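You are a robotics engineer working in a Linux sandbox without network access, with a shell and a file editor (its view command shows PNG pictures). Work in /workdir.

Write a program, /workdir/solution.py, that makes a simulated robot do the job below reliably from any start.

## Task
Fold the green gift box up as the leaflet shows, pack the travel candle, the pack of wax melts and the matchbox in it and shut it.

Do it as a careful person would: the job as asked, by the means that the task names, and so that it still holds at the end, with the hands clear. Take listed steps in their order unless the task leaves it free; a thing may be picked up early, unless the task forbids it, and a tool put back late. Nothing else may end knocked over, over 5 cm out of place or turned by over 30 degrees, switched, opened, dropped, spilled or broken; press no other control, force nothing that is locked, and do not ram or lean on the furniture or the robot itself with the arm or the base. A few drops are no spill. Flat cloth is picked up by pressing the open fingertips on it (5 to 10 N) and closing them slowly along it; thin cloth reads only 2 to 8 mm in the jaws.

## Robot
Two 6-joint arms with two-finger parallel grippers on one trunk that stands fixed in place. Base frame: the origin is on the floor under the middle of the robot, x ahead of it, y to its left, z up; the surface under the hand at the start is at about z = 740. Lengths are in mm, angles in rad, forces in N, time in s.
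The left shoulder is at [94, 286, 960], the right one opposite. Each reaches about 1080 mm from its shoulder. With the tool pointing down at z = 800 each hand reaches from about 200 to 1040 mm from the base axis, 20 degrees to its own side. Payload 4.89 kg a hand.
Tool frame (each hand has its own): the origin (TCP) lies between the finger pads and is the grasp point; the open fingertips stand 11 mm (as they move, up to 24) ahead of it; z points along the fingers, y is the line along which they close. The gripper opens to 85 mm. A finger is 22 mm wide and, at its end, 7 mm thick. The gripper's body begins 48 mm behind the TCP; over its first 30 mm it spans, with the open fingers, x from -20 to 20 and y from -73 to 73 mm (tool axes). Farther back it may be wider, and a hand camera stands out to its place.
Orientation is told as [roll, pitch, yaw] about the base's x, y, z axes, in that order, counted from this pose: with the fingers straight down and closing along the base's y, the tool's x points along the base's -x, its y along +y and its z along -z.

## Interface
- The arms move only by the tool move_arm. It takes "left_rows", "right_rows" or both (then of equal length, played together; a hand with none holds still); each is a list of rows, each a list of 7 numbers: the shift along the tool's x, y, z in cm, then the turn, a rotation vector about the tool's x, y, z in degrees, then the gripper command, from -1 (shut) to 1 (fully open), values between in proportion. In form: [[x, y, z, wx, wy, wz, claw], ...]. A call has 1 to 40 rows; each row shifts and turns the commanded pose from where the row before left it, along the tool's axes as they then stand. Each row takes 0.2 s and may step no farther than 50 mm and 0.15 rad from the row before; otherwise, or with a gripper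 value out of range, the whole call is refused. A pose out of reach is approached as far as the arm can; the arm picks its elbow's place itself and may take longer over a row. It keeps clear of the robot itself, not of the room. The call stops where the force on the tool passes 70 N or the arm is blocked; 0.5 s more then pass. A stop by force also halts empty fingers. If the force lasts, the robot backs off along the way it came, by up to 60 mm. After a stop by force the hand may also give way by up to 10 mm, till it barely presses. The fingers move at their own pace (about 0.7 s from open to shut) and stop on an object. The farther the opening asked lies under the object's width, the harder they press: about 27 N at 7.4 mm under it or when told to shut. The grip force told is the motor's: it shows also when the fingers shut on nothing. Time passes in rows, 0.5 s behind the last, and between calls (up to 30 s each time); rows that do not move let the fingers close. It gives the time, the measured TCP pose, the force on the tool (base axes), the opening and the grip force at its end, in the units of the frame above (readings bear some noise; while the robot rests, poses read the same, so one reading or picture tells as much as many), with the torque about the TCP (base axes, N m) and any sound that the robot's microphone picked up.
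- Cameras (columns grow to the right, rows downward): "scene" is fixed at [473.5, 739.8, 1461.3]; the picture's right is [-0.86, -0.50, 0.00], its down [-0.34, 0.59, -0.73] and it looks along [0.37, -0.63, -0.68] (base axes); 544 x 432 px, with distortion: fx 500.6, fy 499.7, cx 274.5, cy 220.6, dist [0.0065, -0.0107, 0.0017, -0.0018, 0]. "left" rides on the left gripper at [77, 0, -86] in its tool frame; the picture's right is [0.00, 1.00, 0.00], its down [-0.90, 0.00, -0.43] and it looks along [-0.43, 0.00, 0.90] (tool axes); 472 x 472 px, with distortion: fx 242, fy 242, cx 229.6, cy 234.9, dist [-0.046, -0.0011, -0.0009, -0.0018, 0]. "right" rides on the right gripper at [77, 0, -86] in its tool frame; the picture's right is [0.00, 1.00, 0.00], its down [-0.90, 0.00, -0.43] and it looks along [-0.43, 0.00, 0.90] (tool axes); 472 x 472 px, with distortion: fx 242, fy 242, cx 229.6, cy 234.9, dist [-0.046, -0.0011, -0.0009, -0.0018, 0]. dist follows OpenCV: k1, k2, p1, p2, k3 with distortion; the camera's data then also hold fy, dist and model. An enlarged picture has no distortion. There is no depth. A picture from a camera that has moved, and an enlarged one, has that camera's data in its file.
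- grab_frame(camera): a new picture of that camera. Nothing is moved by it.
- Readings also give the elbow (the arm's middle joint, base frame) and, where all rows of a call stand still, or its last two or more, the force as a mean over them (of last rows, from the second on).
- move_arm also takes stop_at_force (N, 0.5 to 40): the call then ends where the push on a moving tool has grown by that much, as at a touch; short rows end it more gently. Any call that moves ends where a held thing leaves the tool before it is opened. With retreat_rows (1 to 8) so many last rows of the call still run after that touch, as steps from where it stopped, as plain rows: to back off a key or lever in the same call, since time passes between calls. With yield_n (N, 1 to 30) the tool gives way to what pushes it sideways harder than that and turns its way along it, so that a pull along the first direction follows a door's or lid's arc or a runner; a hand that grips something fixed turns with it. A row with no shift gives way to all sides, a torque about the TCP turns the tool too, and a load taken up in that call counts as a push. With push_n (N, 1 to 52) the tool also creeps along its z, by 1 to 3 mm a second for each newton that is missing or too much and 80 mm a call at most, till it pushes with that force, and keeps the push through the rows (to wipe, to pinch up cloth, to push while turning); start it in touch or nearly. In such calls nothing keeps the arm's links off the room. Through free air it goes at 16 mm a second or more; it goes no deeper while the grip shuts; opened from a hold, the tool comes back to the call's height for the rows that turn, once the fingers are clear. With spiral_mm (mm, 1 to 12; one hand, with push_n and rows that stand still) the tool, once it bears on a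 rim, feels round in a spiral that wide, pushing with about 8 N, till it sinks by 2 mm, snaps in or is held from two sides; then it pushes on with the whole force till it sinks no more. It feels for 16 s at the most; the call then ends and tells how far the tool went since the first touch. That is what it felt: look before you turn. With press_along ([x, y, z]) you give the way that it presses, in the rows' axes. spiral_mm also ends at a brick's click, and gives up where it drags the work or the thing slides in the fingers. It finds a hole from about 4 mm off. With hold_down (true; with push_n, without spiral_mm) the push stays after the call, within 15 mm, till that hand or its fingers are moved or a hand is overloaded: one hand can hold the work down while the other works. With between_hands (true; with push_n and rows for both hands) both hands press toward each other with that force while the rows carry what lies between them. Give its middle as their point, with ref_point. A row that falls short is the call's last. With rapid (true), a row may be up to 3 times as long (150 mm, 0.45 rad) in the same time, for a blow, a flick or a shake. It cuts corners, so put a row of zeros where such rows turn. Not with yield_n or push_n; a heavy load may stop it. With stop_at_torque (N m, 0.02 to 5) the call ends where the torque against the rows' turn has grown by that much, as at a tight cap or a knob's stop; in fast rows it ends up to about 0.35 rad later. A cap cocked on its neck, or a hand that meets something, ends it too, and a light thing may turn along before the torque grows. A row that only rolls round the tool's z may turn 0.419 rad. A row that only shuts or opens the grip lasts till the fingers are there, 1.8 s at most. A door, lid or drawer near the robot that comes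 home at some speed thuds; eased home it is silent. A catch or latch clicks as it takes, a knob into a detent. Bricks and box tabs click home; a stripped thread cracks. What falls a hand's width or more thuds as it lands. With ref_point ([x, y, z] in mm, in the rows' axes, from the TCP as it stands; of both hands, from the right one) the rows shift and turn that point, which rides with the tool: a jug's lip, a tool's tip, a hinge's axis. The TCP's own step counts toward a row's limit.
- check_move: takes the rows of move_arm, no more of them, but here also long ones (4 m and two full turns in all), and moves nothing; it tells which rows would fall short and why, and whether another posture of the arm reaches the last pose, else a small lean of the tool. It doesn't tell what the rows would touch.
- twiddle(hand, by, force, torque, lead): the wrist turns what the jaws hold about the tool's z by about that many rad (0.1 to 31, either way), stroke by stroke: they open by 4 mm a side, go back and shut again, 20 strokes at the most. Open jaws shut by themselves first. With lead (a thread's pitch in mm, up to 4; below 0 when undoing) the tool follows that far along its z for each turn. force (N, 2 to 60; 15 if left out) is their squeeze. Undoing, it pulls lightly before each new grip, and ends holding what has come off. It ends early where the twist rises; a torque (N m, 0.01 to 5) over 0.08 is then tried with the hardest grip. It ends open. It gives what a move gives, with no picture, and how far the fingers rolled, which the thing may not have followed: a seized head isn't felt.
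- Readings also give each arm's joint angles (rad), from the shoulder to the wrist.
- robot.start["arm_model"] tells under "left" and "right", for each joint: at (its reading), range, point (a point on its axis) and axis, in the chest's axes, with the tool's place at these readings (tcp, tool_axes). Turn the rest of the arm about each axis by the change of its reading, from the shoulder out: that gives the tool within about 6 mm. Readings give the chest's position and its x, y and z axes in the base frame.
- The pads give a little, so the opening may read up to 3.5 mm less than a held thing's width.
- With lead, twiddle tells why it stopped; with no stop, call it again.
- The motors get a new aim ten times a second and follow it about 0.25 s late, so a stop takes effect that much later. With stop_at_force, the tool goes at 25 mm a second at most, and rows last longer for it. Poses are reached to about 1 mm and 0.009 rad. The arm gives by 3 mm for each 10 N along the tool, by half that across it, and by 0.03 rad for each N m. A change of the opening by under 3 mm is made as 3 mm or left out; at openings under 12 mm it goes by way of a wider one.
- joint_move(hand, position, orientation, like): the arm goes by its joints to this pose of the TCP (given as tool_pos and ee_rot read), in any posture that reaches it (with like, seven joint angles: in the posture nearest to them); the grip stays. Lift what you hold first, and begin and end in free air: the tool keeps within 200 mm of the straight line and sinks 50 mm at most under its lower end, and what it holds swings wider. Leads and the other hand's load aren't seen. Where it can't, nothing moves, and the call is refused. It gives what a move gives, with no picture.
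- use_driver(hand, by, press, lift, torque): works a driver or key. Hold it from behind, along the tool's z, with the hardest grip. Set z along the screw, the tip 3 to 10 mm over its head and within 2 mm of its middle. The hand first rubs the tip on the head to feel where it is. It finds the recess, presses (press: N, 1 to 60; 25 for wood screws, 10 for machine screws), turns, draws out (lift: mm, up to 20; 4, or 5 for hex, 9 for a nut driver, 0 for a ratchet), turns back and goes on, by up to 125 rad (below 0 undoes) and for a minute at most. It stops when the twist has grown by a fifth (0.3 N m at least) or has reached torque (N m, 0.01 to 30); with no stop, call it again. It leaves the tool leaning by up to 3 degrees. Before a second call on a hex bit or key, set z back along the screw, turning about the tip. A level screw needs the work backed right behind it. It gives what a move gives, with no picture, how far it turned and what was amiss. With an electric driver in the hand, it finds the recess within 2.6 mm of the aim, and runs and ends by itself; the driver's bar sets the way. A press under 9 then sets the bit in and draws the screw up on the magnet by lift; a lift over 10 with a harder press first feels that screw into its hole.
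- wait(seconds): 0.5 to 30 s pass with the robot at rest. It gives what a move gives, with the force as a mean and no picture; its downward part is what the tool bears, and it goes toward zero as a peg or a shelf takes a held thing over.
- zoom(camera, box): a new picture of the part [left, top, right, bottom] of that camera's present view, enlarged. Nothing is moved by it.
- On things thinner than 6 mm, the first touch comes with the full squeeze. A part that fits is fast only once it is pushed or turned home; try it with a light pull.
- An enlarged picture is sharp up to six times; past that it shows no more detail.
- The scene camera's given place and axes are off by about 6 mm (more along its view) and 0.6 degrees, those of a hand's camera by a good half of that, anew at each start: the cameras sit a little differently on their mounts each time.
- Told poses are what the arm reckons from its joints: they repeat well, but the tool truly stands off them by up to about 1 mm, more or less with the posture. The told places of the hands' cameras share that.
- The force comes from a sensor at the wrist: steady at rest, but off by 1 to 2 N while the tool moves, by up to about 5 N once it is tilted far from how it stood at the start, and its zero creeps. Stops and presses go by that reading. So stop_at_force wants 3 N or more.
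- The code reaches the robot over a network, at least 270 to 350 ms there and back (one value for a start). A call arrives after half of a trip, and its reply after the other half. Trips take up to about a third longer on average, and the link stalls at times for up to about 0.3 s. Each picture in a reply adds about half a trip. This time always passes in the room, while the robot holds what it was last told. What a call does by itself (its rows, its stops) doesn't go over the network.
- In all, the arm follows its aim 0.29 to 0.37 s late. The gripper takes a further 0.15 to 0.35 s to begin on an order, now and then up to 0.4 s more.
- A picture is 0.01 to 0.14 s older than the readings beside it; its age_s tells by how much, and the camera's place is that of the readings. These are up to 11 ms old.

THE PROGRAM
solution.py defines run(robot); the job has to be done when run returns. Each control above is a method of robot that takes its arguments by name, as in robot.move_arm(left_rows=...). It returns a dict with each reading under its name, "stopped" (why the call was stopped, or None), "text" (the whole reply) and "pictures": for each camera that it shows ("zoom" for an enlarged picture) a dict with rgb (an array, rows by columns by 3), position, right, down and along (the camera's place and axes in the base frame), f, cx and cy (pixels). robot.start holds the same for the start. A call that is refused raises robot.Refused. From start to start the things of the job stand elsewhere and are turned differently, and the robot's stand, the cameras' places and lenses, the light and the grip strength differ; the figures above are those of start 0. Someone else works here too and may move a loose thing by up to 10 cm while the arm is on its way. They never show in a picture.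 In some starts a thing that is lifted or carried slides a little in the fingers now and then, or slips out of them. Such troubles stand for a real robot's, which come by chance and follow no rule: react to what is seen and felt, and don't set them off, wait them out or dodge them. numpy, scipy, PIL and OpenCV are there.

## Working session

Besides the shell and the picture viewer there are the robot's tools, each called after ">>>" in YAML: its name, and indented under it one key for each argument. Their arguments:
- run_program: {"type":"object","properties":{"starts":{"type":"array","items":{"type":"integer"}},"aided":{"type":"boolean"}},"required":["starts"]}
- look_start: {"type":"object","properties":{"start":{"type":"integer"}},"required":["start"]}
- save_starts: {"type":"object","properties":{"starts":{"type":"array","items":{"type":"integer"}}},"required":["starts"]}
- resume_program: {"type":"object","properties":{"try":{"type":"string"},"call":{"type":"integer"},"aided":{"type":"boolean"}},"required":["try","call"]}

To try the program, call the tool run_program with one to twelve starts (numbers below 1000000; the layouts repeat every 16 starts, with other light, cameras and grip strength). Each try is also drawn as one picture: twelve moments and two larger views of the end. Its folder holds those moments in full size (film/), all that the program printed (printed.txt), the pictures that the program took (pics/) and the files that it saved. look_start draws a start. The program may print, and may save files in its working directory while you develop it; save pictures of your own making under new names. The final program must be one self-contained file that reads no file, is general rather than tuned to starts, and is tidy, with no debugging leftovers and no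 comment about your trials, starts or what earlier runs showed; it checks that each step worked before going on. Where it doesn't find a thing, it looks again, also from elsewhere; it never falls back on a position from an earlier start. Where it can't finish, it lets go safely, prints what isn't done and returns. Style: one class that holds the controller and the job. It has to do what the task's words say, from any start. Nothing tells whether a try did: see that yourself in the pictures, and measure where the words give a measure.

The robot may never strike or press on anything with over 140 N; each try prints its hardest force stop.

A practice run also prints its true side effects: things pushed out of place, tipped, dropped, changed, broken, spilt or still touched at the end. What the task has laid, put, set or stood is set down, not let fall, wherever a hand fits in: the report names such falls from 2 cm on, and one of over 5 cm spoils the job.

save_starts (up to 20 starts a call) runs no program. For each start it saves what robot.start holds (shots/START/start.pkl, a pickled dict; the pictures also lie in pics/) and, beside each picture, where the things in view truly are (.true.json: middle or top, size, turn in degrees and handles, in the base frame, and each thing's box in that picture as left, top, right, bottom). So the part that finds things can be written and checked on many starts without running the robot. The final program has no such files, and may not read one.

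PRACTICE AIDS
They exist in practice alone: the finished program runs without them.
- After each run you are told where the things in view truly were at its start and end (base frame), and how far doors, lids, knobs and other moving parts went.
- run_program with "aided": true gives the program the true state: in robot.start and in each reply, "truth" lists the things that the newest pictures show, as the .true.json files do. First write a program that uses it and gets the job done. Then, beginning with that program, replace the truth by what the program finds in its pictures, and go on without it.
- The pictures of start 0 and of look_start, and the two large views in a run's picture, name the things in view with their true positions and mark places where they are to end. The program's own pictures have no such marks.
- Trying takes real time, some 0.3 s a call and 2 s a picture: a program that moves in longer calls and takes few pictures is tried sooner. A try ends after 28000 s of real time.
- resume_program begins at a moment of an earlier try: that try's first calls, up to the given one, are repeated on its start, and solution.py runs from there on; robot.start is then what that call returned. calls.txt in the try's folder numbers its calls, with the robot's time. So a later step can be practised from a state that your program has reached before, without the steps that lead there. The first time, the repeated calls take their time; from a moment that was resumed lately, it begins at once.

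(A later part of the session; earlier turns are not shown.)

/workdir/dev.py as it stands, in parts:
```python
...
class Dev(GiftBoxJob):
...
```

```bash
cd /workdir; cat parts/g_fold.py parts/z_run.py
```

```text
    # ------------------------------------------------------------------ folding

    def steer(self, hand, grip, path):
        """A path of the box's frame in the base frame, for a hand that now holds the box as `grip` means it to."""
        return [self.box @ pose @ within(self.box @ grip, self.aim[hand]) for pose in path]

    def holds(self, hand, low=0.7, high=3.5):
        return low < self.now[hand + "_opening"] < high

    def grip_card(self, hand, grip, opening=30.0, back=55.0, low=0.7, high=3.5):
        """Takes hold of a panel; the shut jaws must read between `low` and `high`."""
        self.travel(hand, backed(self.box @ grip, back), opening, then=[self.box @ grip])
        if self.go(hand, self.box @ grip, step=5, stop_at_force=8):
            self.set_jaw(hand, 0)
            if self.holds(hand, low, high):
                self.busy.add(hand)
                return True
        self.withdraw(hand, back, opening=opening)
        return False

    def hold(self, hand, grip, **options):
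        """Takes hold of the standing box, looking for it anew after a miss."""
        for _ in range(3):
            if self.grip_card(hand, grip, **options):
                return
            self.locate_box((hand, (0.5 * SIDE[hand], -0.4, 1)), creases=("lid" if self.packed else "back",))
        raise RuntimeError(f"the {hand} hand does not get hold of the box")

    def pin(self, hand, pose, newtons):
        """Comes down on the card with shut fingertips and keeps it pressed."""
        self.travel(hand, shifted(self.box @ pose, 30 * UP), 0, then=[self.box @ pose])
        self.go(hand, self.box @ pose)
        self.press(hand, newtons, hold_down=True)
        self.busy.add(hand)

    def drag(self, goal, slack):
        """Slides the blank under two open fingertips, stroke by stroke, till it is within `slack` (x, y, heading) of
        the goal. The fingertips slip a little, so each stroke is made longer by what the last one fell short."""
        middle, gains = flat(0, BALANCE_Y), vec(0.85, 0.85)
        for _ in range(14):
            start = self.box @ middle
            error = within(goal @ middle, start)
            if (abs(vec(*error[:2, 3], heading_of(error))) < slack).all():
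                return
            share = min(1, 150 / (gap(start, goal @ middle) + 1), 65 / (abs(heading_of(error)) + 1))
            shift, angle = (goal @ middle - start)[:3, 3] * share / gains[0], -heading_of(error) * share / gains[1]
            for part in (1, 0.5, 0.25):
                stops = [shifted(start @ flat(0, 0, angle * s), shift * s) for s in np.linspace(0, part, 7)]
                hand, path = self.best_stroke(stops)
                if hand:
                    break
            else:
                raise RuntimeError("the blank is out of reach")
            self.travel(hand, backed(path[0], 40), 85, then=path)
            self.go(hand, path[0])
            self.press(hand, 8)
            self.press(hand, 8, *(shifted(pose, (self.aim[hand] - path[0])[2, 3] * UP) for pose in path[1:]), step=10, twist=0.07)
            self.withdraw(hand, 45)
            self.box = shifted(start @ flat(0, 0, angle * part * gains[1]), shift * part * gains[0]) @ np.linalg.inv(middle)
            self.locate_box((hand, UP))
            asked = part * vec(np.linalg.norm(shift), abs(angle))
            done = vec(gap(start, self.box @ middle), abs(heading_of(within(start, self.box))))
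            gains = np.where(asked > (40, 15), np.clip(done / (asked + 1e-6), 0.6, 1), gains)
        raise RuntimeError("the blank cannot be slid to its place")

    def best_stroke(self, stops):
        """The hand and the path that take the blank's middle through these poses. Fingertips that only twist on the
        spot would slip, so they press where the card travels far."""
        twist, strokes = np.linalg.norm(turn_between(stops[0], stops[-1])), []
        for (x, y), heading in itertools.product(((0, 0), (153, -BALANCE_Y), (-153, -BALANCE_Y), (0, 145)), range(0, 360, 20)):
            path = np.array(stops) @ flat(x, y, heading) @ tool((0, 0, 6), -UP, Y, 85)
            slip = max(0, 180 * twist - gap(path[0], path[-1])) / (180 * twist + 5)
            if min(carry(within(self.table, pose), [(0, 45, 0), (0, -45, 0)])[:, 1].min() for pose in path) > 15:
                strokes += [(abs(solve_arm(hand, path[0])[0] - self.joints(hand)) @ LEVERS + 8000 * slip + 2 * np.hypot(x, y),
                             hand, path) for hand in HANDS if reachable(hand, path)]
        for _, hand, path in sorted(strokes, key=lambda stroke: stroke[0]):
            if self.ease(np.eye(4), [{hand: np.array([backed(path[0], 40), *path])}]) > 10:
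                return hand, path
        return None, None

    def take_blank(self):
        """Slides the blank till its front wall overhangs the table's edge, and takes hold of that wall."""
        holder, helper = self.holder, OTHER[self.holder]
        for _ in range(4):
            self.clear_ground()
            *turning, edge = self.drag_stops()
            for stop in turning:
                self.drag(stop, (35, 35, 15))
            self.drag(edge, (20, 7, 3.5))
            if not self.calibrated:
                # The flat blank, seen from several sides, shows how the cameras truly sit on their mounts.
                self.locate_box(*((hand, way, camera) for hand in HANDS for way, camera in (
                    ((0.4 * SIDE[hand], 0, 1), X), ((0.8 * SIDE[hand], -0.6, 1), -Y), ((0, -0.2, 1), -X))),
                    creases=("front",))
                self.calibrated = True
            self.pin(helper, table_pin(helper, "floor"), 12)
            self.locate_box((holder, (0.6 * SIDE[holder], -0.5, 1)), creases=("front",))
            error = within(edge, self.box)
            held = abs(error[1, 3]) < 12 and abs(error[0, 3]) < 35 and self.grip_card(holder, front_grip(holder, 30), 70, 45)
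            self.withdraw(helper, 0, 30)
            if held:
                self.go(holder, *moved(self.box, [front_grip(holder, 40), shifted(front_grip(holder, 50), UP)]))
                self.angles["front"] = 50
                return
        raise RuntimeError("the front wall cannot be gripped")

    def slide_to(self, hand, stage, then=(), shapes=None):
        """The hand that holds the box takes it to the place of a stage. The other arm first clears the way for this,
        for the hand's poses `then`, and for the card, whose points are `shapes`."""
        place, shapes = self.places[stage], card_points(self.angles) if shapes is None else shapes
        for bulge in (0, 30, 60, 90):
            # A straight way may pass too close to the shoulder.
            stops = [shifted(blend(self.box, place, share), bulge * sin(180 * share) * self.table[:3, 1])
                     for share in np.linspace(0, 1, 7)]
            path = [stop @ within(self.box, self.aim[hand]) for stop in stops]
            if reachable(hand, path[1:-1]):
                break
        card = np.vstack([carry(stop, shapes[::4]) for stop in stops[::2]])
        self.make_way(OTHER[hand], np.vstack([swept(hand, path + moved(place, then)), as_balls(card, 15)]))
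        self.go(hand, *path[1:], step=12, twist=0.06)
        self.note_box(place)

    def raise_walls(self):
        """Folds the back and the front wall far beyond upright, so that they spring back to about upright."""
        holder, helper = self.holder, OTHER[self.holder]
        self.slide_to(holder, "tipping", tipping_path(holder))
        self.locate_box((helper, (0.6 * SIDE[helper], 0.2, 1)))
        self.pin(helper, table_pin(helper, "tuck"), 20)
        path = self.steer(holder, tipping_path(holder)[0], tipping_path(holder))
        lowering = [shifted(front_grip(holder, 90 - tipped, tipped), (1 + 3 * sin(tipped)) * UP) for tipped in range(80, -1, -10)]
        grip = within(self.box @ tipping_path(holder)[0], self.aim[holder])
        self.go(holder, *path, step=15)
        self.wait(20)
        self.go(holder, *path[:7:-1], self.box @ lowering[0] @ grip, step=15)
        self.withdraw(helper, 0, 30)
        lying, shapes = self.box, []
        for tipped in (0, 40, 80):
            self.box, self.angles = lying @ hinge((0, HALF_Y, 0), -X, tipped), {"front": 90 - tipped, "back": 66 + tipped / 6}
            shapes.append(carry(within(lying, self.box), card_points(self.angles)))
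        self.make_way(helper, as_balls(carry(lying, np.vstack(shapes)[::4]), 25))
        self.box = lying
        self.slide_to(holder, "ears", lowering, np.vstack(shapes))
        self.go(holder, *(self.box @ pose @ grip for pose in lowering), step=15)
        standing = self.aim[holder]
        self.go(holder, shifted(standing, -9 * UP), step=1, stop_at_force=4)
        self.go(holder, shifted(standing, max(-6, self.pose(holder)[2, 3] - standing[2, 3] + 0.3) * UP), None)
        if not self.holds(holder):
            raise RuntimeError("the blank has slipped from the hand")
        self.angles = {"front": 90, "back": 66, "lid": -0.5}
        self.locate_box((helper, (0.9 * SIDE[helper], -0.2, 1)), (helper, (0.5 * SIDE[helper], 0.4, 1)), creases=("back",))
        if self.angles["back"] < 45:
            raise RuntimeError("the back wall does not stay up")
        path = self.steer(holder, front_grip(holder), [front_grip(holder, angle) for angle in np.linspace(90, 142, 8)])
        self.go(holder, *path, step=15)
        self.wait(20)
        self.go(holder, *path[::-1], step=15)

    def sweep(self, hand, path, back, away, seconds):
        """Folds a flap along the path with shut fingertips, lets the crease set, and backs off."""
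        path = moved(self.box, path)
        self.travel(hand, path[0], 0, then=path)
        self.go(hand, *path[1:], step=12)
        self.wait(seconds)
        self.go(hand, *path[:-back:-1], step=15)
        self.go(hand, shifted(self.aim[hand], self.box[:3, :3] @ away))
        self.settle(hand)

    def fold_ears(self):
        for hand in (OTHER[self.holder], self.holder):
            if hand in self.busy:
                self.hold(OTHER[hand], front_grip(OTHER[hand]))
                self.withdraw(hand, opening=30)
            ears = [f"{hand} {wall} ear" for wall in ("back", "front")]
            for attempt in range(4):
                flat_ears = [ear for ear in ears if self.angles.get(ear, 0) < 55]
                if not flat_ears:
                    break
                if attempt == 3:
                    raise RuntimeError(f"the {flat_ears[0]} does not stay in")
                for ear in flat_ears:
                    self.sweep(hand, ear_path(hand, ear.split()[1]), 8, (SIDE[hand] * 40, 0, 55), 12)
                    self.angles[ear] = 90
                self.locate_box((hand, (0.7 * SIDE[hand], -0.2, 1)), creases=("back", hand + " wing", *ears))

    def raise_side_wall(self, hand, grip, swing):
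        """The other hand, which holds the box by `grip`, tilts it till this hand can get under the side wall."""
        holder, side, outer = OTHER[hand], SIDE[hand], hand + " outer"
        motions = tilting_motions(hand, swing)
        for _ in range(3):
            path = self.steer(holder, grip, [grip] + [motion @ grip for motion in motions[1:]])
            card = np.vstack([carry(self.box @ motion, card_points(self.angles)[::4]) for motion in motions])
            self.make_way(hand, np.vstack([swept(holder, path), as_balls(card, 15)]))
            self.go(holder, *path[1:], step=15)
            self.wait(8)
            self.go(holder, *path[::-1], step=15)
            self.angles[outer] = 25
            self.locate_box((hand, (0.9 * side, -0.7, 0.8)), creases=(outer, "back"))
            if self.angles[outer] > 15:
                break
        else:
            raise RuntimeError(f"the {outer} wall does not come off the table")
        path, (ready, opening) = moved(self.box, side_wall_path(hand)), moved(self.box, rolling_path(hand))[0]
        self.travel(hand, shifted(path[0], 25 * UP), 0, then=path)
        self.go(hand, *path, step=12)
        self.wait(8)
        self.go(hand, path[-2], shifted(path[-3], 25 * side * self.box[:3, 0]), ready, step=15)
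        self.set_jaw(hand, opening)
        self.angles[outer] = 50
        self.busy.add(hand)

    def roll_inner_wall(self, hand):
        """Rolls the inner wall over the ears, and pinches it against the outer wall, where its tabs catch."""
        path = moved(self.box, rolling_path(hand))
        self.go(hand, *path[1:7], None, None, step=8, twist=0.07)
        self.go(hand, *path[7:], None, None, step=8, twist=0.07)
        for attempt in range(4):
            for pose, opening in moved(self.box, pinching_path(hand))[2 * (attempt > 0):]:
                self.go(hand, (shifted(pose, -attempt * UP), opening), None, None, step=8)
            self.set_jaw(hand, 0)
            if self.now[hand + "_opening"] < 8.5:
                break
        if not self.holds(hand, 4.8, 8.5):
            raise RuntimeError(f"the {hand} inner wall has not rolled over")
        self.angles.update({name: angle for name, angle in OPEN_BOX.items() if not name.startswith(OTHER[hand])})

    def fold_side_walls(self):
        first, second = self.holder, OTHER[self.holder]
        self.clicks = 0
        self.slide_to(second, "first wall")
        self.raise_side_wall(first, front_grip(second), self.swing)
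        # While the first inner wall rolls over, the back wall must stand upright for its ear to fit under it.
        self.withdraw(second, opening=30)
        self.angles["front"] = 85
        for _ in range(3):
            self.locate_box((second, (SIDE[second], 0, 0.9)), creases=("back", "front", first + " outer"))
            if self.grip_card(second, ear_grip(second, self.angles["back"]), 34, 50):
                break
        else:
            raise RuntimeError("the back wall cannot be held")
        path = [ear_grip(second, angle) for angle in np.linspace(self.angles["back"], 88, 6)]
        self.go(second, *moved(self.box, path), None, None, step=8)
        self.roll_inner_wall(first)
        self.withdraw(first, 45, opening=26)
        self.hold(first, wall_grip(first), low=3, high=9)
        self.withdraw(second, 50, opening=30)
        self.slide_to(first, "second wall")
        self.raise_side_wall(second, wall_grip(first), 0)
        self.roll_inner_wall(second)
        self.withdraw(second, opening=26)
        self.slide_to(first, "packing")
        self.withdraw(first, opening=26)

    def lock_walls(self):
        """Presses each rim harder and harder, till the two tabs of each inner wall have clicked into the floor."""
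        first, second = self.holder, OTHER[self.holder]
        for attempt in range(3):
            self.locate_box((first if attempt else second, (0, -0.6, 1)), creases=("lid", "left rim", "right rim"))
            if self.clicks >= 4 or attempt == 2:
                break
            heights = [self.press_rim(hand, range(9, 19 + 6 * attempt, 3)) for hand in (second, first) if self.clicks < 4]
        if self.clicks < 4 and max(np.abs(heights)) > 3:
            raise RuntimeError("a side wall does not lock")
        self.angles.update({"front": 89, "left rim": 90, "right rim": 90})

    def press_rim(self, hand, forces):
        """Returns how much higher than on a finished wall the fingertips ended."""
        rim, clicks = self.box @ rim_press(hand), self.clicks
        self.travel(hand, shifted(rim, 25 * UP), 0, then=[rim])
        self.go(hand, shifted(rim, 4 * UP))
        for newtons in forces:
            self.press(hand, newtons, *[None] * 6)
            if self.clicks >= min(4, clicks + 2):
                break
        height = (self.pose(hand) - rim)[2, 3]
        self.withdraw(hand, 45)
        return height

    # ------------------------------------------------------------------ shutting

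    def fold_wings(self):
        for hand in (OTHER[self.closer], self.closer):
            wing, side = hand + " wing", SIDE[hand]
            off = within(self.places["closing"], self.box)
            if hand == self.closer and (np.hypot(*off[:2, 3]) > 20 or abs(heading_of(off)) > 8):
                self.slide_to(hand, "closing")
                self.locate_box((OTHER[hand], (-0.35 * side, -0.5, 1)), creases=("lid",))
            self.hold(OTHER[hand], backed(wall_grip(OTHER[hand]), 12), low=3, high=9)
            if hand in self.busy:
                self.withdraw(hand, opening=24)
            for seconds in (10, 20, 30):
                self.sweep(hand, wing_path(hand), 8, (side * 60, -50, 50), seconds)
                self.angles[wing] = 90
                self.locate_box((hand, (0.35 * side, -0.5, 1)), creases=(wing, "lid", "tuck"))
                if self.angles[wing] > 85:
                    break
            if self.angles[wing] < 78:
                raise RuntimeError(f"the lid's {wing} does not stay folded")

    def fold_tuck(self):
        hand = self.closer
        for seconds in (8, 20, 30):
            path = moved(self.box, tuck_path(hand, self.angles.get("lid", 0), self.angles.get("tuck", 0)))
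            self.travel(hand, backed(path[0], 50), 50, then=path)
            self.go(hand, path[0])
            self.set_jaw(hand, 4.5)
            self.go(hand, *path[1:], step=12, twist=0.08)
            self.wait(seconds)
            self.go(hand, *(self.box @ tuck_fork(hand, *angles) for angles in ((-15, 75), (-3, 60), (8, 52))), step=12, twist=0.08)
            self.withdraw(hand, 50, opening=25)
            self.angles.update(lid=0, tuck=50)
            self.locate_box((hand, (SIDE[hand], -0.2, 0.7)), creases=("lid", "tuck"))
            if self.angles["tuck"] > 44:
                break
        if self.angles["tuck"] < 36:
            raise RuntimeError("the tuck flap does not stay folded")

    def shut_lid(self):
        hand, holder = self.closer, OTHER[self.closer]
        self.withdraw(holder, opening=24)
        rim = self.box @ rim_hold(holder)
        self.travel(holder, shifted(rim, 35 * UP), 0, then=[rim])
        self.go(holder, shifted(rim, 5 * UP))
        self.go(holder, shifted(rim, -5 * UP), step=2, stop_at_force=4)
        self.press(holder, 18, hold_down=True)
        self.busy.add(holder)
        for attempt in range(3):
            path = lid_path(hand)
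            if self.angles["lid"] > 66:
                # The tuck flap is in, and the lid only needs another push.
                path = [shifted(path[-3], 30 * UP)] + path[-3:]
            else:
                if attempt:
                    self.fold_tuck()
                path = curling_path(hand, self.angles["lid"], self.angles["tuck"]) + path
            path = moved(self.box, path)
            self.travel(hand, path[0], KNEE, then=path)
            if self.go(hand, *path[1:], step=5, twist=0.06, stop_at_force=12):
                self.press(hand, 8 + 4 * attempt, *[None] * 8)
            self.withdraw(hand, 0, 60)
            self.wait(8)
            self.angles.update(lid=90, tuck=90)
            self.locate_box((hand, (SIDE[hand], -0.2, 0.6)), creases=("lid", "tuck"))
            if self.angles["lid"] > 86:
                return self.withdraw(holder, 30, 30)
        raise RuntimeError("the lid does not stay shut")

    # ------------------------------------------------------------------ the job

    def steps(self):
        return [("find the blank and the things", self.survey), ("take up the blank", self.take_blank),
                ("raise the front and back walls", self.raise_walls), ("fold the ears in", self.fold_ears),
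                ("raise the side walls and roll the inner walls in", self.fold_side_walls), ("lock the side walls", self.lock_walls),
                ("pack the things", self.pack_things), ("fold the lid's wings", self.fold_wings),
                ("fold the tuck flap", self.fold_tuck), ("shut the lid", self.shut_lid)]

    def stand_clear(self):
        """Sets down what is still carried, lets go of the box and lifts the hands away."""
        for hand in HANDS:
            try:
                if self.load[hand]:
                    self.go(hand, shifted(self.aim[hand], (TABLE_Z - self.aim[hand][2, 3]) * UP), step=4, stop_at_force=4)
                    self.let_go(hand, min(85, self.jaw[hand] + 12))
                elif hand in self.busy or self.aim[hand][2, 3] < TABLE_Z + 100:
                    self.withdraw(hand, 50, 15, max(self.jaw[hand], 26))
                if self.box is not None:
                    self.make_way(hand, as_balls(carry(self.box, card_points(self.angles))[::4], 100))
            except (RuntimeError, self.robot.Refused) as trouble:
                print(f"The {hand} hand is not clear: {trouble}.")

    def run(self):
        steps = self.steps()
        try:
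            while steps:
                steps[0][1]()
                steps.pop(0)
            print("The box is folded, packed and shut.")
        except (RuntimeError, self.robot.Refused) as trouble:
            print(f"Stopped, as {trouble}. Not done: {'; '.join(what for what, _ in steps)}.")
        self.stand_clear()


def run(robot):
    GiftBoxJob(robot).run()
```

```bash
cd /workdir; cat runs/054_start408/calls.txt | cut -c1-220; ls runs/054_start408 runs/054_start408/pics runs/054_start408/film; cat runs/054_start408/printed.txt; cat dev.py; cat dev_solution.py
```

```text
1 3.6 s move_arm
2 4.0 s zoom
3 17.7 s move_arm
4 23.8 s move_arm
5 30.7 s move_arm
6 41.5 s move_arm
7 47.7 s move_arm
8 70.0 s move_arm
9 70.4 s zoom
10 70.9 s grab_frame
11 76.1 s move_arm
12 76.5 s zoom
13 80.1 s grab_frame
14 84.1 s move_arm
15 84.4 s zoom
16 86.5 s move_arm
17 88.7 s move_arm
18 90.9 s move_arm
19 92.5 s move_arm
20 96.2 s move_arm
21 98.8 s move_arm
22 101.4 s move_arm
23 102.8 s move_arm
24 105.0 s move_arm
25 106.4 s move_arm
26 109.3 s move_arm
27 111.0 s move_arm
28 112.6 s move_arm
runs/054_start408:
calls.txt
film
film.png
pics
printed.txt
solution.py

runs/054_start408/film:
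00_0s.png
01_18s.png
02_31s.png
03_42s.png
04_48s.png
05_71s.png
06_76s.png
07_86s.png
08_93s.png
09_99s.png
10_111s.png
11_113s.png

runs/054_start408/pics:
000_left.json
000_left.png
000_right.json
000_right.png
000_scene.json
000_scene.png
002_zoom.json
002_zoom.png
015_zoom.json
015_zoom.png
016_scene.json
016_scene.png
019_zoom.json
019_zoom.png
020_scene.json
020_scene.png
022_zoom.json
022_zoom.png
Stopped, as the right hand did not arrive. Not done: take up the blank; raise the front and back walls; fold the ears in; raise the side walls and roll the inner walls in; lock the side walls; pack the things; fold the lid's wings; fold the tuck flap; shut the lid.
import builtins, pickle, sys, os, glob, time, traceback
from job import *
np.set_printoptions(precision=1, suppress=True, linewidth=200)
def log(*a):
    with open('log.txt', 'a') as f: builtins.print(*a, file=f)
SHORT={'front wall':'F','back wall':'B','lid':'LID','tuck flap':'TUCK'}
MINE={'front':'F','back':'B','lid':'LID','tuck':'TUCK'}
for s in ('left','right'):
    for n,m,k in (('front ear','front ear','fe'),('back ear','back ear','be'),('outer wall','outer','o'),('wall top','rim','t'),('inner wall','inner','i'),('lid wing','wing','w')):
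        SHORT[f'{s} {n}']=MINE[f'{s} {m}']=s[0].upper()+k
class Spy:
    """wraps the robot: logs calls, keeps the truth"""
    def __init__(s, robot):
        s._r = robot; s.Refused = robot.Refused; s.start = dict(robot.start); s.truth = {}; s.n = 0; s.shown = {}; s.take(robot.start)
    def take(s, r):
        s.fresh = set()
        for t in r.get('truth') or []:
            n = t['name'].replace('green gift box ', ''); n = SHORT.get(n, n); s.truth[n] = t; s.fresh.add(n)
    def state(s, everything=False):
        out = []
        for n in sorted(s.fresh):
            t = s.truth[n]
            if 'now' in t:
                if abs(t['now']-s.shown.get(n, 0)) > 2.5 or (everything and abs(t['now']) > 1): out.append(f"{n}={t['now']:.0f}"); s.shown[n] = t['now']
            elif 'centre' in t:
                v = np.array([*t['centre'], t['yaw'], t.get('tilt', 0)])
                if np.abs(v-s.shown.get(n, 1e9)).max() > 2.5: out.append(f"{n.split()[-1] if n in THINGS or 'box' in n else n}@"+','.join(f'{x:.0f}' for x in v)); s.shown[n] = v
        return ' '.join(out)
    def __getattr__(s, name):
        f = getattr(s._r, name)
        def call(**kw):
            r = f(**kw); s.n += 1; s.take(r)
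            fr = sys._getframe(1); names = []
            while fr and len(names) < 14: names.append(fr.f_code.co_name); fr = fr.f_back
            who = [n for n in names if n not in ('send', 'follow', 'go', 'call', '<lambda>', '<dictcomp>', '<listcomp>', '<genexpr>', '<module>', 'run', 'g')][:2]
            msg = f"[{s.n}] {'<'.join(who)}"; note = ''
            for h in HANDS:
                if h+'_rows' in kw:
                    F = np.array(r[h+'_ft_force']); msg += f' {h[0].upper()}'
                    if np.linalg.norm(F) > 7: note += f' F={F}'
                    if (r[h+'_grasp_force'] > 3 and r[h+'_opening'] > .2 and 'set_jaw' in who) or 'set_down' in who: note += f" o={r[h+'_opening']}/{r[h+'_grasp_force']:.0f}N"
            if r.get('stopped'): note += ' STOP '+r['stopped'][8:62]
            extra = [l for l in r['text'].split('\n') if l and not l.startswith(('left_', 'right_', 'clock', 'chest', 'left joints', 'right joints', 'stopped', 'stops so'))]
            if extra and name in ('move_arm', 'wait'): note += ' !'+' / '.join(extra)[:140]
            st = s.state()
            if st or note: log(msg+note, st)
            return r
        return call
class Dev(GiftBoxJob):
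    def __init__(s, robot, resume=None, until=None, cheat=False):
        spy = Spy(robot); s.first_step = 0; s.until = until
        if resume:
            t, k = resume.split(':')
            d, spy.n, spy.truth = pickle.load(open(glob.glob(f'/workdir/runs/{t}*/mark_{k}.pkl')[0], 'rb')); s.__dict__.update(d); s.robot = spy; s.first_step = int(k); s.until = until
        else: super().__init__(spy)
        s.spy = spy; s.cheat = cheat
    def steps(s):
        def wrapped(k, what, f):
            def g():
                d = {a: v for a, v in s.__dict__.items() if a not in ('robot', 'spy')}
                pickle.dump((d, s.spy.n, s.spy.truth), open(f'mark_{k}.pkl', 'wb')); log(f'=== {k} {what}: call {s.spy.n} t={s.now["clock"]:.0f}')
                try: f()
                except BaseException as e: log('FAIL', repr(e), [f'{x.name}:{x.lineno}' for x in traceback.extract_tb(e.__traceback__)][-6:]); raise
            return what, g
        return [wrapped(k, *x) for k, x in enumerate(super().steps())][s.first_step:s.until]
    def resync(s, box=True):
        s.now = s.spy.start; s.aim = {h: s.pose(h) for h in HANDS}; s.jaw = {h: min(85., s.now[h+'_opening']) for h in HANDS}
        if box: s.box = s.true_box()
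    def true_box(s):
        b = s.spy.truth.get('green gift box'); return None if b is None else flat(*b['centre'][:2], b['yaw'], TABLE_Z)
    def plan(s):
        super().plan(); W = lambda p: '(%.0f,%.0f,%.0f)' % (*within(s.table, p)[:2, 3], heading_of(within(s.table, p)))
        log(f'table {heading_of(s.table):.1f} d={s.table[:2,3]@s.table[:2,1]:.0f} ends {s.ends} clutter {s.clutter.n} blank {W(s.box)} '+' '.join(map(W,s.places.values())), s.holder, s.closer, s.swing)
    def keep(s, tag, views, *more):
        pickle.dump(([{k: v.astype('f2') if k == 'colour' else v for k, v in w.items()} for w in views if w], dict(s.mount), s.spy.truth, *more), open(f'v_{s.spy.n}_{tag}.pkl', 'wb'))
    def search_box(s, views, creases):
        s.keep('box', views, s.box, dict(s.angles), creases); return super().search_box(views, creases)
    def find_clutter(s, views):
        s.keep('survey', views, s.table, s.ends, s.box, s.things); return super().find_clutter(views)
    def fit_box(s, views, box, angles, creases, cameras):
        b, a, q = super().fit_box(views, box, angles, creases, cameras); T = s.spy.truth; t = s.true_box()
        err = '' if t is None else 'err %.1f,%.1f,%.1f' % (*within(t, b)[:2, 3], heading_of(within(t, b)))
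        log(f'   fit[{s.spy.n}] {len(views)}v q={q:.2f} {err}', *(f"{MINE[c]} {a[c]:.0f}/{T.get(MINE[c], {}).get('now', np.nan) if MINE[c] in s.spy.fresh else np.nan:.0f}" for c in creases))
        if s.cheat and t is not None and not cameras:
            return t, {**a, **{c: T[MINE[c]]['now'] for c in creases if MINE[c] in T}}, 1
        return b, a, q
    def spot_things(s, names, views, near=None):
        s.keep('thing', views, list(names), near, s.table, s.ends); ok = super().spot_things(names, views, near); T = s.spy.truth
        log(f'   spot[{s.spy.n}]', ok, *(f"{n.split()[-1]} {(s.things[n][:2,3]-T[n]['centre'][:2]).round(1)}"+('' if n == CANDLE else f" {wrap(2*(heading_of(s.things[n])-T[n]['yaw']))/2:.0f}") for n in names if n in s.things and n in T))
        return ok
    def take(s, name, hand, grip, width):
        s.grip = grip; s.dev = np.zeros(3); return super().take(name, hand, grip, width)
    def send(s, h, goals, options):
        r = super().send(h, goals, options)
        if s.load[h] in s.spy.fresh:
            t = s.spy.truth[s.load[h]]; want = s.pose(h) @ np.linalg.inv(s.grip); e = carry(np.linalg.inv(want), t['centre'])
            if np.abs(e-s.dev).max() > 3.5 or t.get('tilt', 0) > 6: log(f'    in hand {e} tilt {t.get("tilt",0)}'); s.dev = e
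        e = s.pose(h)[:3, 3]-s.aim[h][:3, 3]; a = np.degrees(np.linalg.norm(turn_between(s.pose(h), s.aim[h])))
        if 'push_n' not in options and (np.linalg.norm(e) > 7 or a > 2): log(f'    {h} off by {e} {a:.1f}deg')
        return r
import sys; sys.path.insert(0,'/workdir')
from dev import *
def run(robot): Dev(robot, cheat=False).run()
```

```bash
cd /workdir; cat > solution.py <<'E'
import sys; sys.path.insert(0,'/workdir')
from dev import *
def run(robot): Dev(robot, until=1).run()
E
cat sm; cat fake.py | head -80
```

```text
#!/bin/bash
# summary of the runs with this number
for d in /workdir/runs/$1_start*; do echo "--- $(basename $d): $(cat $d/printed.txt | tail -2 | cut -c1-150 | tr '\n' ' ')"; grep -h "FAIL\|off by\|in hand\|leant\|thud\|left the tool.*@\|q=0\.[0-6]\|False" $d/log.txt | cut -c1-${2:-150} | grep -v "press<press_rim" | head -${3:-8}; grep -h "===" $d/log.txt | awk '{for(i=1;i<=NF;i++) if($i=="call") printf "%s:%s ", $2, $(i+1)}'; echo; done
"""kinematic dry run without vision:  python3 fake.py starts..."""
import sys, os, pickle, json, time, traceback
from job import *
np.set_printoptions(precision=1, suppress=True, linewidth=200)
def where(skip=('call', 'send', 'go', '<module>', 'move_arm', 'follow','where')):
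    fr = sys._getframe(1); names = []
    while fr: names.append(f'{fr.f_code.co_name}:{fr.f_lineno}'); fr = fr.f_back
    return [n for n in names if n.split(':')[0] not in skip][:4]
class Fake:
    class Refused(Exception): pass
    def __init__(s, n):
        s.start = pickle.load(open(f'/workdir/shots/{n}/start.pkl', 'rb')); s.T = {}
        for c in ('scene', 'left', 'right'):
            for t in json.load(open(f'/workdir/shots/{n}/pics/000_{c}.true.json'))['things']: s.T[t['name']] = t
        k = GiftBoxJob(s); s.cmd = {h: k.pose(h) for h in HANDS}; s.q = {h: k.joints(h) for h in HANDS}; s.op = dict(k.jaw); s.n = s.t = s.pics = 0
    def reply(s, text=''):
        s.n += 1; s.t += .9
        r = dict(s.start, stopped=None, text=text)
        for h in HANDS:
            r[h+'_tool_pos'] = s.cmd[h][:3, 3].tolist(); r[h+'_ee_rot'] = Rotation.from_matrix(s.cmd[h][:3, :3]@TOOL_DOWN).as_euler('xyz').tolist()
            r[h+'_joint angles'] = np.insert(s.q[h], 2, 0).tolist(); r[h+'_opening'] = s.op[h]; r[h+'_grasp_force'] = 20
        return r
    def move_arm(s, **kw):
        rows = {h: kw[h+'_rows'] for h in HANDS if h+'_rows' in kw}; bad = {}; j = s.job
        for i in range(len(next(iter(rows.values())))):
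            s.t += .2
            for h, R in rows.items():
                r = np.array(R[i]); assert np.linalg.norm(r[:3]) <= 5.0 and np.linalg.norm(r[3:6]) <= 8.59, r
                s.cmd[h] = s.cmd[h]@rigid(r[:3]*10, Rotation.from_rotvec(np.radians(r[3:6])).as_matrix()); s.op[h] = (r[6]+1)*42.5
                q = solve_arm(h, s.cmd[h])[0]
                if np.isnan(q).any(): bad.setdefault(h+' unreachable', (i, s.cmd[h][:3, 3].round(), s.q[h].round(2))); continue
                if np.abs(q-s.q[h]).max() > .6: bad.setdefault(h+' jump', (i, s.q[h].round(1), q.round(1)))
                s.q[h] = q
            B = {h: place_arm(h, s.q[h], s.op[h])[1] for h in HANDS}
            for h in rows:
                c = j.room(B[h][:, :30])[0]
                if c < min(-2, bad.get(h+' room', (9,))[0]): bad[h+' room'] = (round(c), i)
                for name, p in j.things.items():
                    if name not in j.packed and name != j.load[h] and name != getattr(j, 'taking', None):
                        c = room_between(B[h], np.r_[p[:3, 3], 28])[0]
                        if c < min(0, bad.get(h+name, (9,))[0]): bad[h+name] = (round(c), i)
            d = min(room_between(B['left'][:, :34], B['right'][:, :30])[0], room_between(B['left'][:, :30], B['right'][:, :34])[0])
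            if d < min(0, bad.get('arms', (99,))[0]): bad['arms'] = (round(d), i)
        if bad: print('  ', s.n+1, where(), bad)
        r = s.reply('heard: click, click' if 'push_n' in kw else '')
        if 'push_n' in kw:
            for h in rows: s.cmd[h][2, 3] -= 5
        return r
    def wait(s, seconds): s.t += seconds; return s.reply()
    def grab_frame(s, camera): s.pics += 1; return dict(s.reply(), pictures=s.start['pictures'])
    def zoom(s, camera, box): s.pics += 1; return dict(s.reply(), pictures={'zoom': s.start['pictures'][camera]})
class Dry(GiftBoxJob):
    def __init__(s, r):
        super().__init__(r); r.job = s; s.v0 = [GiftBoxJob.view(s, c, p) for c, p in r.start['pictures'].items()]; s.done = set()
    def view(s, c, p=None): return s.v0[0]
    def once(s, k): return k not in s.done and not s.done.add(k)
    def find_table(s, v): return GiftBoxJob.find_table(s, s.v0) if s.once('t') else True
    def find_blank(s, v): t = s.robot.T['green gift box']; return flat(*t['centre'][:2], t['yaw'], TABLE_Z)
    def find_edge(s, v): return True
    def find_clutter(s, v):
        m = s.ends[1]-600; s.clutter = cKDTree([(m+x, y) for x in range(-220, 221, 10) for y in range(450, 640, 10)]+[(m-520, 560), (m+520, 560)])
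    def spot_things(s, names, views, near=None):
        for n in names:
            t = s.robot.T[n]; s.things.setdefault(n, flat(*t['centre'][:2], t['yaw'], TABLE_Z+THINGS[n]['size'][2]/2))
            if near is s.box and near is not None: s.things[n] = s.box@flat(*np.add(THINGS[n]['place'], THINGS[n]['push'] or 0), -90, 12)
        return True
    def search_box(s, v, c): return s.box, s.angles
    def fit_box(s, v, box, angles, c, cams):
        if len(v) < 2: print('   no view', where())
        return box, dict(angles), 1
    def holds(s, *a): return True
    def take(s, name, hand, *a):
        s.taking = name; r = super().take(name, hand, *a); print(f'   take {name.split()[-1]} {hand} lean {np.degrees(np.arccos(-a[0][2,2])):.0f} w{a[1]}', r, end='' if r else '\n'); return r
    def steps(s):
        def wrapped(what, f):
            def g():
                t = time.time(); f(); V and print(f'  {what}: call {s.robot.n} t={s.robot.t:.0f} cpu {time.time()-t:.0f}')
            return what, g
        return [wrapped(*x) for x in super().steps()]
V = '-v' in sys.argv
```

>>> run_program:
  starts: [408]
  aided: true

```text
start 408: the program ran to its end; ended at 100 s after 17 calls; force stops 2, the hardest at 87 N; side effects: none; picture: runs/055_start408/film.png
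truly, at the start (base frame, mm): green gift box middle [754.0, 198.0, 741.0], turned -150.0 degrees; travel candle middle [1022.0, 209.0, 753.0], turned -24.0 degrees; green gift box inside top [756.0, 195.0, 742.0], turned -150.0 degrees; pack of wax melts middle [800.0, -167.0, 749.0], turned -13.0 degrees; matchbox middle [623.0, -9.0, 748.0], turned 17.0 degrees; green gift box front wall middle [712.0, 270.0, 741.0], turned to 0.0 degrees (shut 90.0, open 0.0); green gift box right front ear middle [616.0, 213.0, 741.0], turned to -0.0 degrees (shut 90.0, open 0.0); green gift box right outer wall middle [649.0, 138.0, 741.0], turned to -0.0 degrees (shut 90.0, open 0.0); green gift box left front ear middle [809.0, 325.0, 741.0], turned to -0.0 degrees (shut 90.0, open 0.0); green gift box right wall top middle [621.0, 121.0, 741.0], turned to 0.0 degrees (shut 90.0, open 0.0); green gift box right inner wall middle [594.0, 105.0, 741.0], turned to 0.0 degrees (shut 90.0, open 0.0); green gift box left outer wall middle [858.0, 259.0, 741.0], turned to -0.0 degrees (shut 90.0, open 0.0); green gift box right back ear middle [698.0, 71.0, 741.0], turned to 0.0 degrees (shut 90.0, open 0.0); green gift box right lid wing middle [747.0, 1.0, 741.0], turned to 0.0 degrees (shut 90.0, open 0.0); green gift box back wall middle [796.0, 126.0, 741.0], turned to -0.0 degrees (shut 90.0, open 0.0); green gift box left wall top middle [886.0, 275.0, 741.0], turned to 0.0 degrees (shut 90.0, open 0.0)
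truly, at the end (base frame, mm): green gift box middle [754.0, 198.0, 741.0], turned -150.0 degrees; travel candle middle [1022.0, 209.0, 753.0], turned -24.0 degrees; green gift box inside top [756.0, 195.0, 742.0], turned -150.0 degrees; pack of wax melts middle [800.0, -167.0, 749.0], turned -13.0 degrees; matchbox middle [623.0, -9.0, 748.0], turned 17.0 degrees; green gift box front wall middle [712.0, 270.0, 741.0], turned to 0.0 degrees (shut 90.0, open 0.0); green gift box back wall middle [796.0, 126.0, 741.0], turned to -0.0 degrees (shut 90.0, open 0.0); green gift box right outer wall middle [649.0, 138.0, 741.0], turned to -0.0 degrees (shut 90.0, open 0.0); green gift box right front ear middle [616.0, 213.0, 741.0], turned to -0.0 degrees (shut 90.0, open 0.0); green gift box left outer wall middle [858.0, 259.0, 741.0], turned to -0.0 degrees (shut 90.0, open 0.0); green gift box right back ear middle [698.0, 71.0, 741.0], turned to 0.0 degrees (shut 90.0, open 0.0); green gift box left front ear middle [809.0, 325.0, 741.0], turned to -0.0 degrees (shut 90.0, open 0.0); green gift box right wall top middle [621.0, 121.0, 741.0], turned to 0.0 degrees (shut 90.0, open 0.0); green gift box left back ear middle [892.0, 184.0, 741.0], turned to 0.0 degrees (shut 90.0, open 0.0); green gift box left wall top middle [886.0, 275.0, 741.0], turned to 0.0 degrees (shut 90.0, open 0.0); green gift box lid middle [837.0, 55.0, 741.0], turned to -0.0 degrees (shut 90.0, open 0.0)
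truly, parts that move: green gift box front wall turns from 90 (shut) to 0 (open) degrees: 0 at the start, 0 to 0 on the way, 0 at the end; green gift box right front ear turns from 90 (shut) to 0 (open) degrees: -0 at the start, -0 to -0 on the way, -0 at the end; green gift box right outer wall turns from 90 (shut) to 0 (open) degrees: -0 at the start, -0 to -0 on the way, -0 at the end; green gift box left front ear turns from 90 (shut) to 0 (open) degrees: -0 at the start, -0 to -0 on the way, -0 at the end; green gift box right wall top turns from 90 (shut) to 0 (open) degrees: 0 at the start, 0 to 0 on the way, 0 at the end; green gift box right inner wall turns from 90 (shut) to 0 (open) degrees: 0 at the start, 0 to 0 on the way, 0 at the end; green gift box left outer wall turns from 90 (shut) to 0 (open) degrees: -0 at the start, -0 to -0 on the way, -0 at the end; green gift box right back ear turns from 90 (shut) to 0 (open) degrees: 0 at the start, 0 to 0 on the way, 0 at the end
The box is folded, packed and shut.
```

```bash
cd /workdir; cat runs/055_start408/log.txt | cut -c1-260; cat runs/055_start408/calls.txt
```

```text
=== 0 find the blank and the things: call 0 t=0
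[1] travel<look L box@754,198,741,-150,0 matchbox@623,-9,748,17,0 melts@800,-167,749,-13,0 pillar candle@813,-417,795,135,0 candle@1022,209,753,-24,0
[3] travel<look L F=[-20.2   8.8  -1.1] !left hand out of reach, approached as far as the arm can: row 6 (row 6: the arm would meet the other arm; short by 23.0 mm and 0.087 rad) 
[4] travel<look L F=[-23.3  10.9  -0.8] !left hand out of reach, approached as far as the arm can: row 1 (row 1: the arm would meet the other arm; short by 22.0 mm and 0.105 rad) 
[5] travel<look L STOP in row 5 (left hand): the force on the tool passed its 
[6] travel<look L F=[-4.1 10.9  5.4] !left hand out of reach, approached as far as the arm can: row 8 (row 8: the arm would meet the other arm; short by 33.0 mm and 0.0 rad) 
[7] travel<look L F=[-4.1 11.2  5.3] !left hand out of reach, approached as far as the arm can: row 1 (row 1: the arm would meet the other arm; short by 17.0 mm and 0.105 rad) 
[8] travel<look L F=[-3.6 11.6  6.1] !left hand out of reach, approached as far as the arm can: row 1 (row 1: the arm would meet the other arm; short by 12.0 mm and 0.087 rad) 
[9] travel<look L !left hand out of reach, approached as far as the arm can: row 10 (row 10: the arm would meet the other arm; short by 7.0 mm and 0.0 rad) 
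[10] travel<look L F=[ 0.7 26.6  8.6] !left hand out of reach, approached as far as the arm can: row 16 (row 16: the arm would meet the other arm; short by 17.0 mm and 0.017 rad) 
[11] travel<look L STOP in row 9 (right hand): the force on the tool passed it 
    left off by [ 6.   4.6 -4.8] 3.3deg
   spot[15] True candle [-2.3  0.8] melts [-0.3 -0.4] -0 matchbox [3.8 4. ] 0
   fit[17] 2v q=0.87 err -3.0,-4.0,-0.1
table -135.1 d=284 ends [-507.4  727.3] clutter 1217 blank (199,104,-15) (243,26,-0) (333,-0,38) (243,105,30) (243,105,30) (243,105,65) (303,105,30) (303,105,30) right left 0
1 3.7 s move_arm
2 4.0 s zoom
3 18.7 s move_arm
4 24.9 s move_arm
5 31.7 s move_arm
6 39.0 s move_arm
7 45.1 s move_arm
8 51.2 s move_arm
9 59.8 s move_arm
10 75.0 s move_arm
11 82.6 s move_arm
12 92.2 s move_arm
13 93.4 s move_arm
14 93.8 s zoom
15 94.3 s grab_frame
16 98.7 s move_arm
17 99.1 s zoom
```

View /workdir/runs/055_start408/film.png

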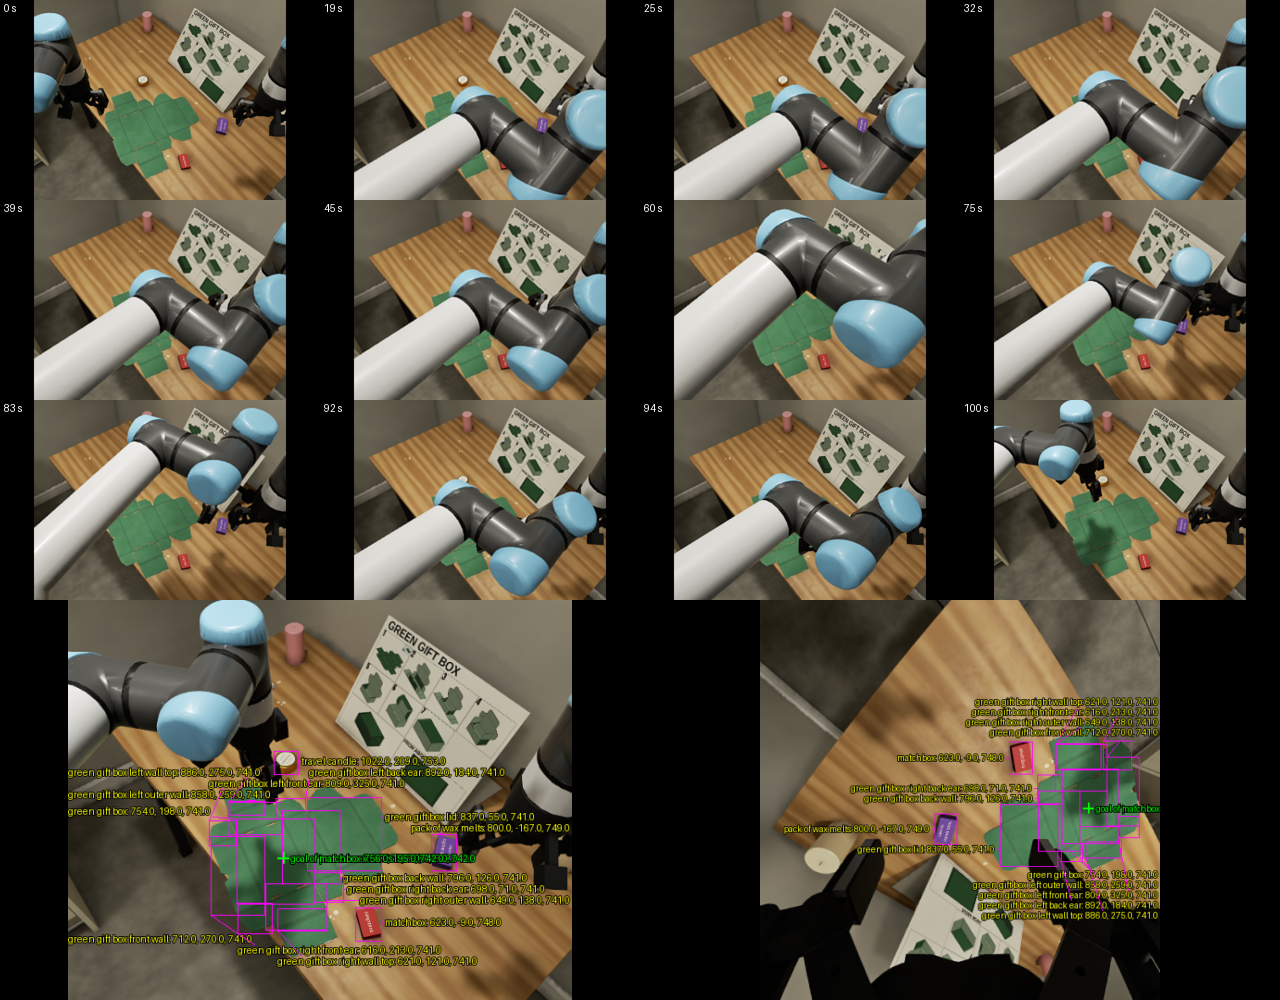

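>>> save_starts:
  starts: [408]

```text
shots/408: start.pkl, pics/000_scene.true.json, pics/000_right.true.json, pics/000_left.true.json
```

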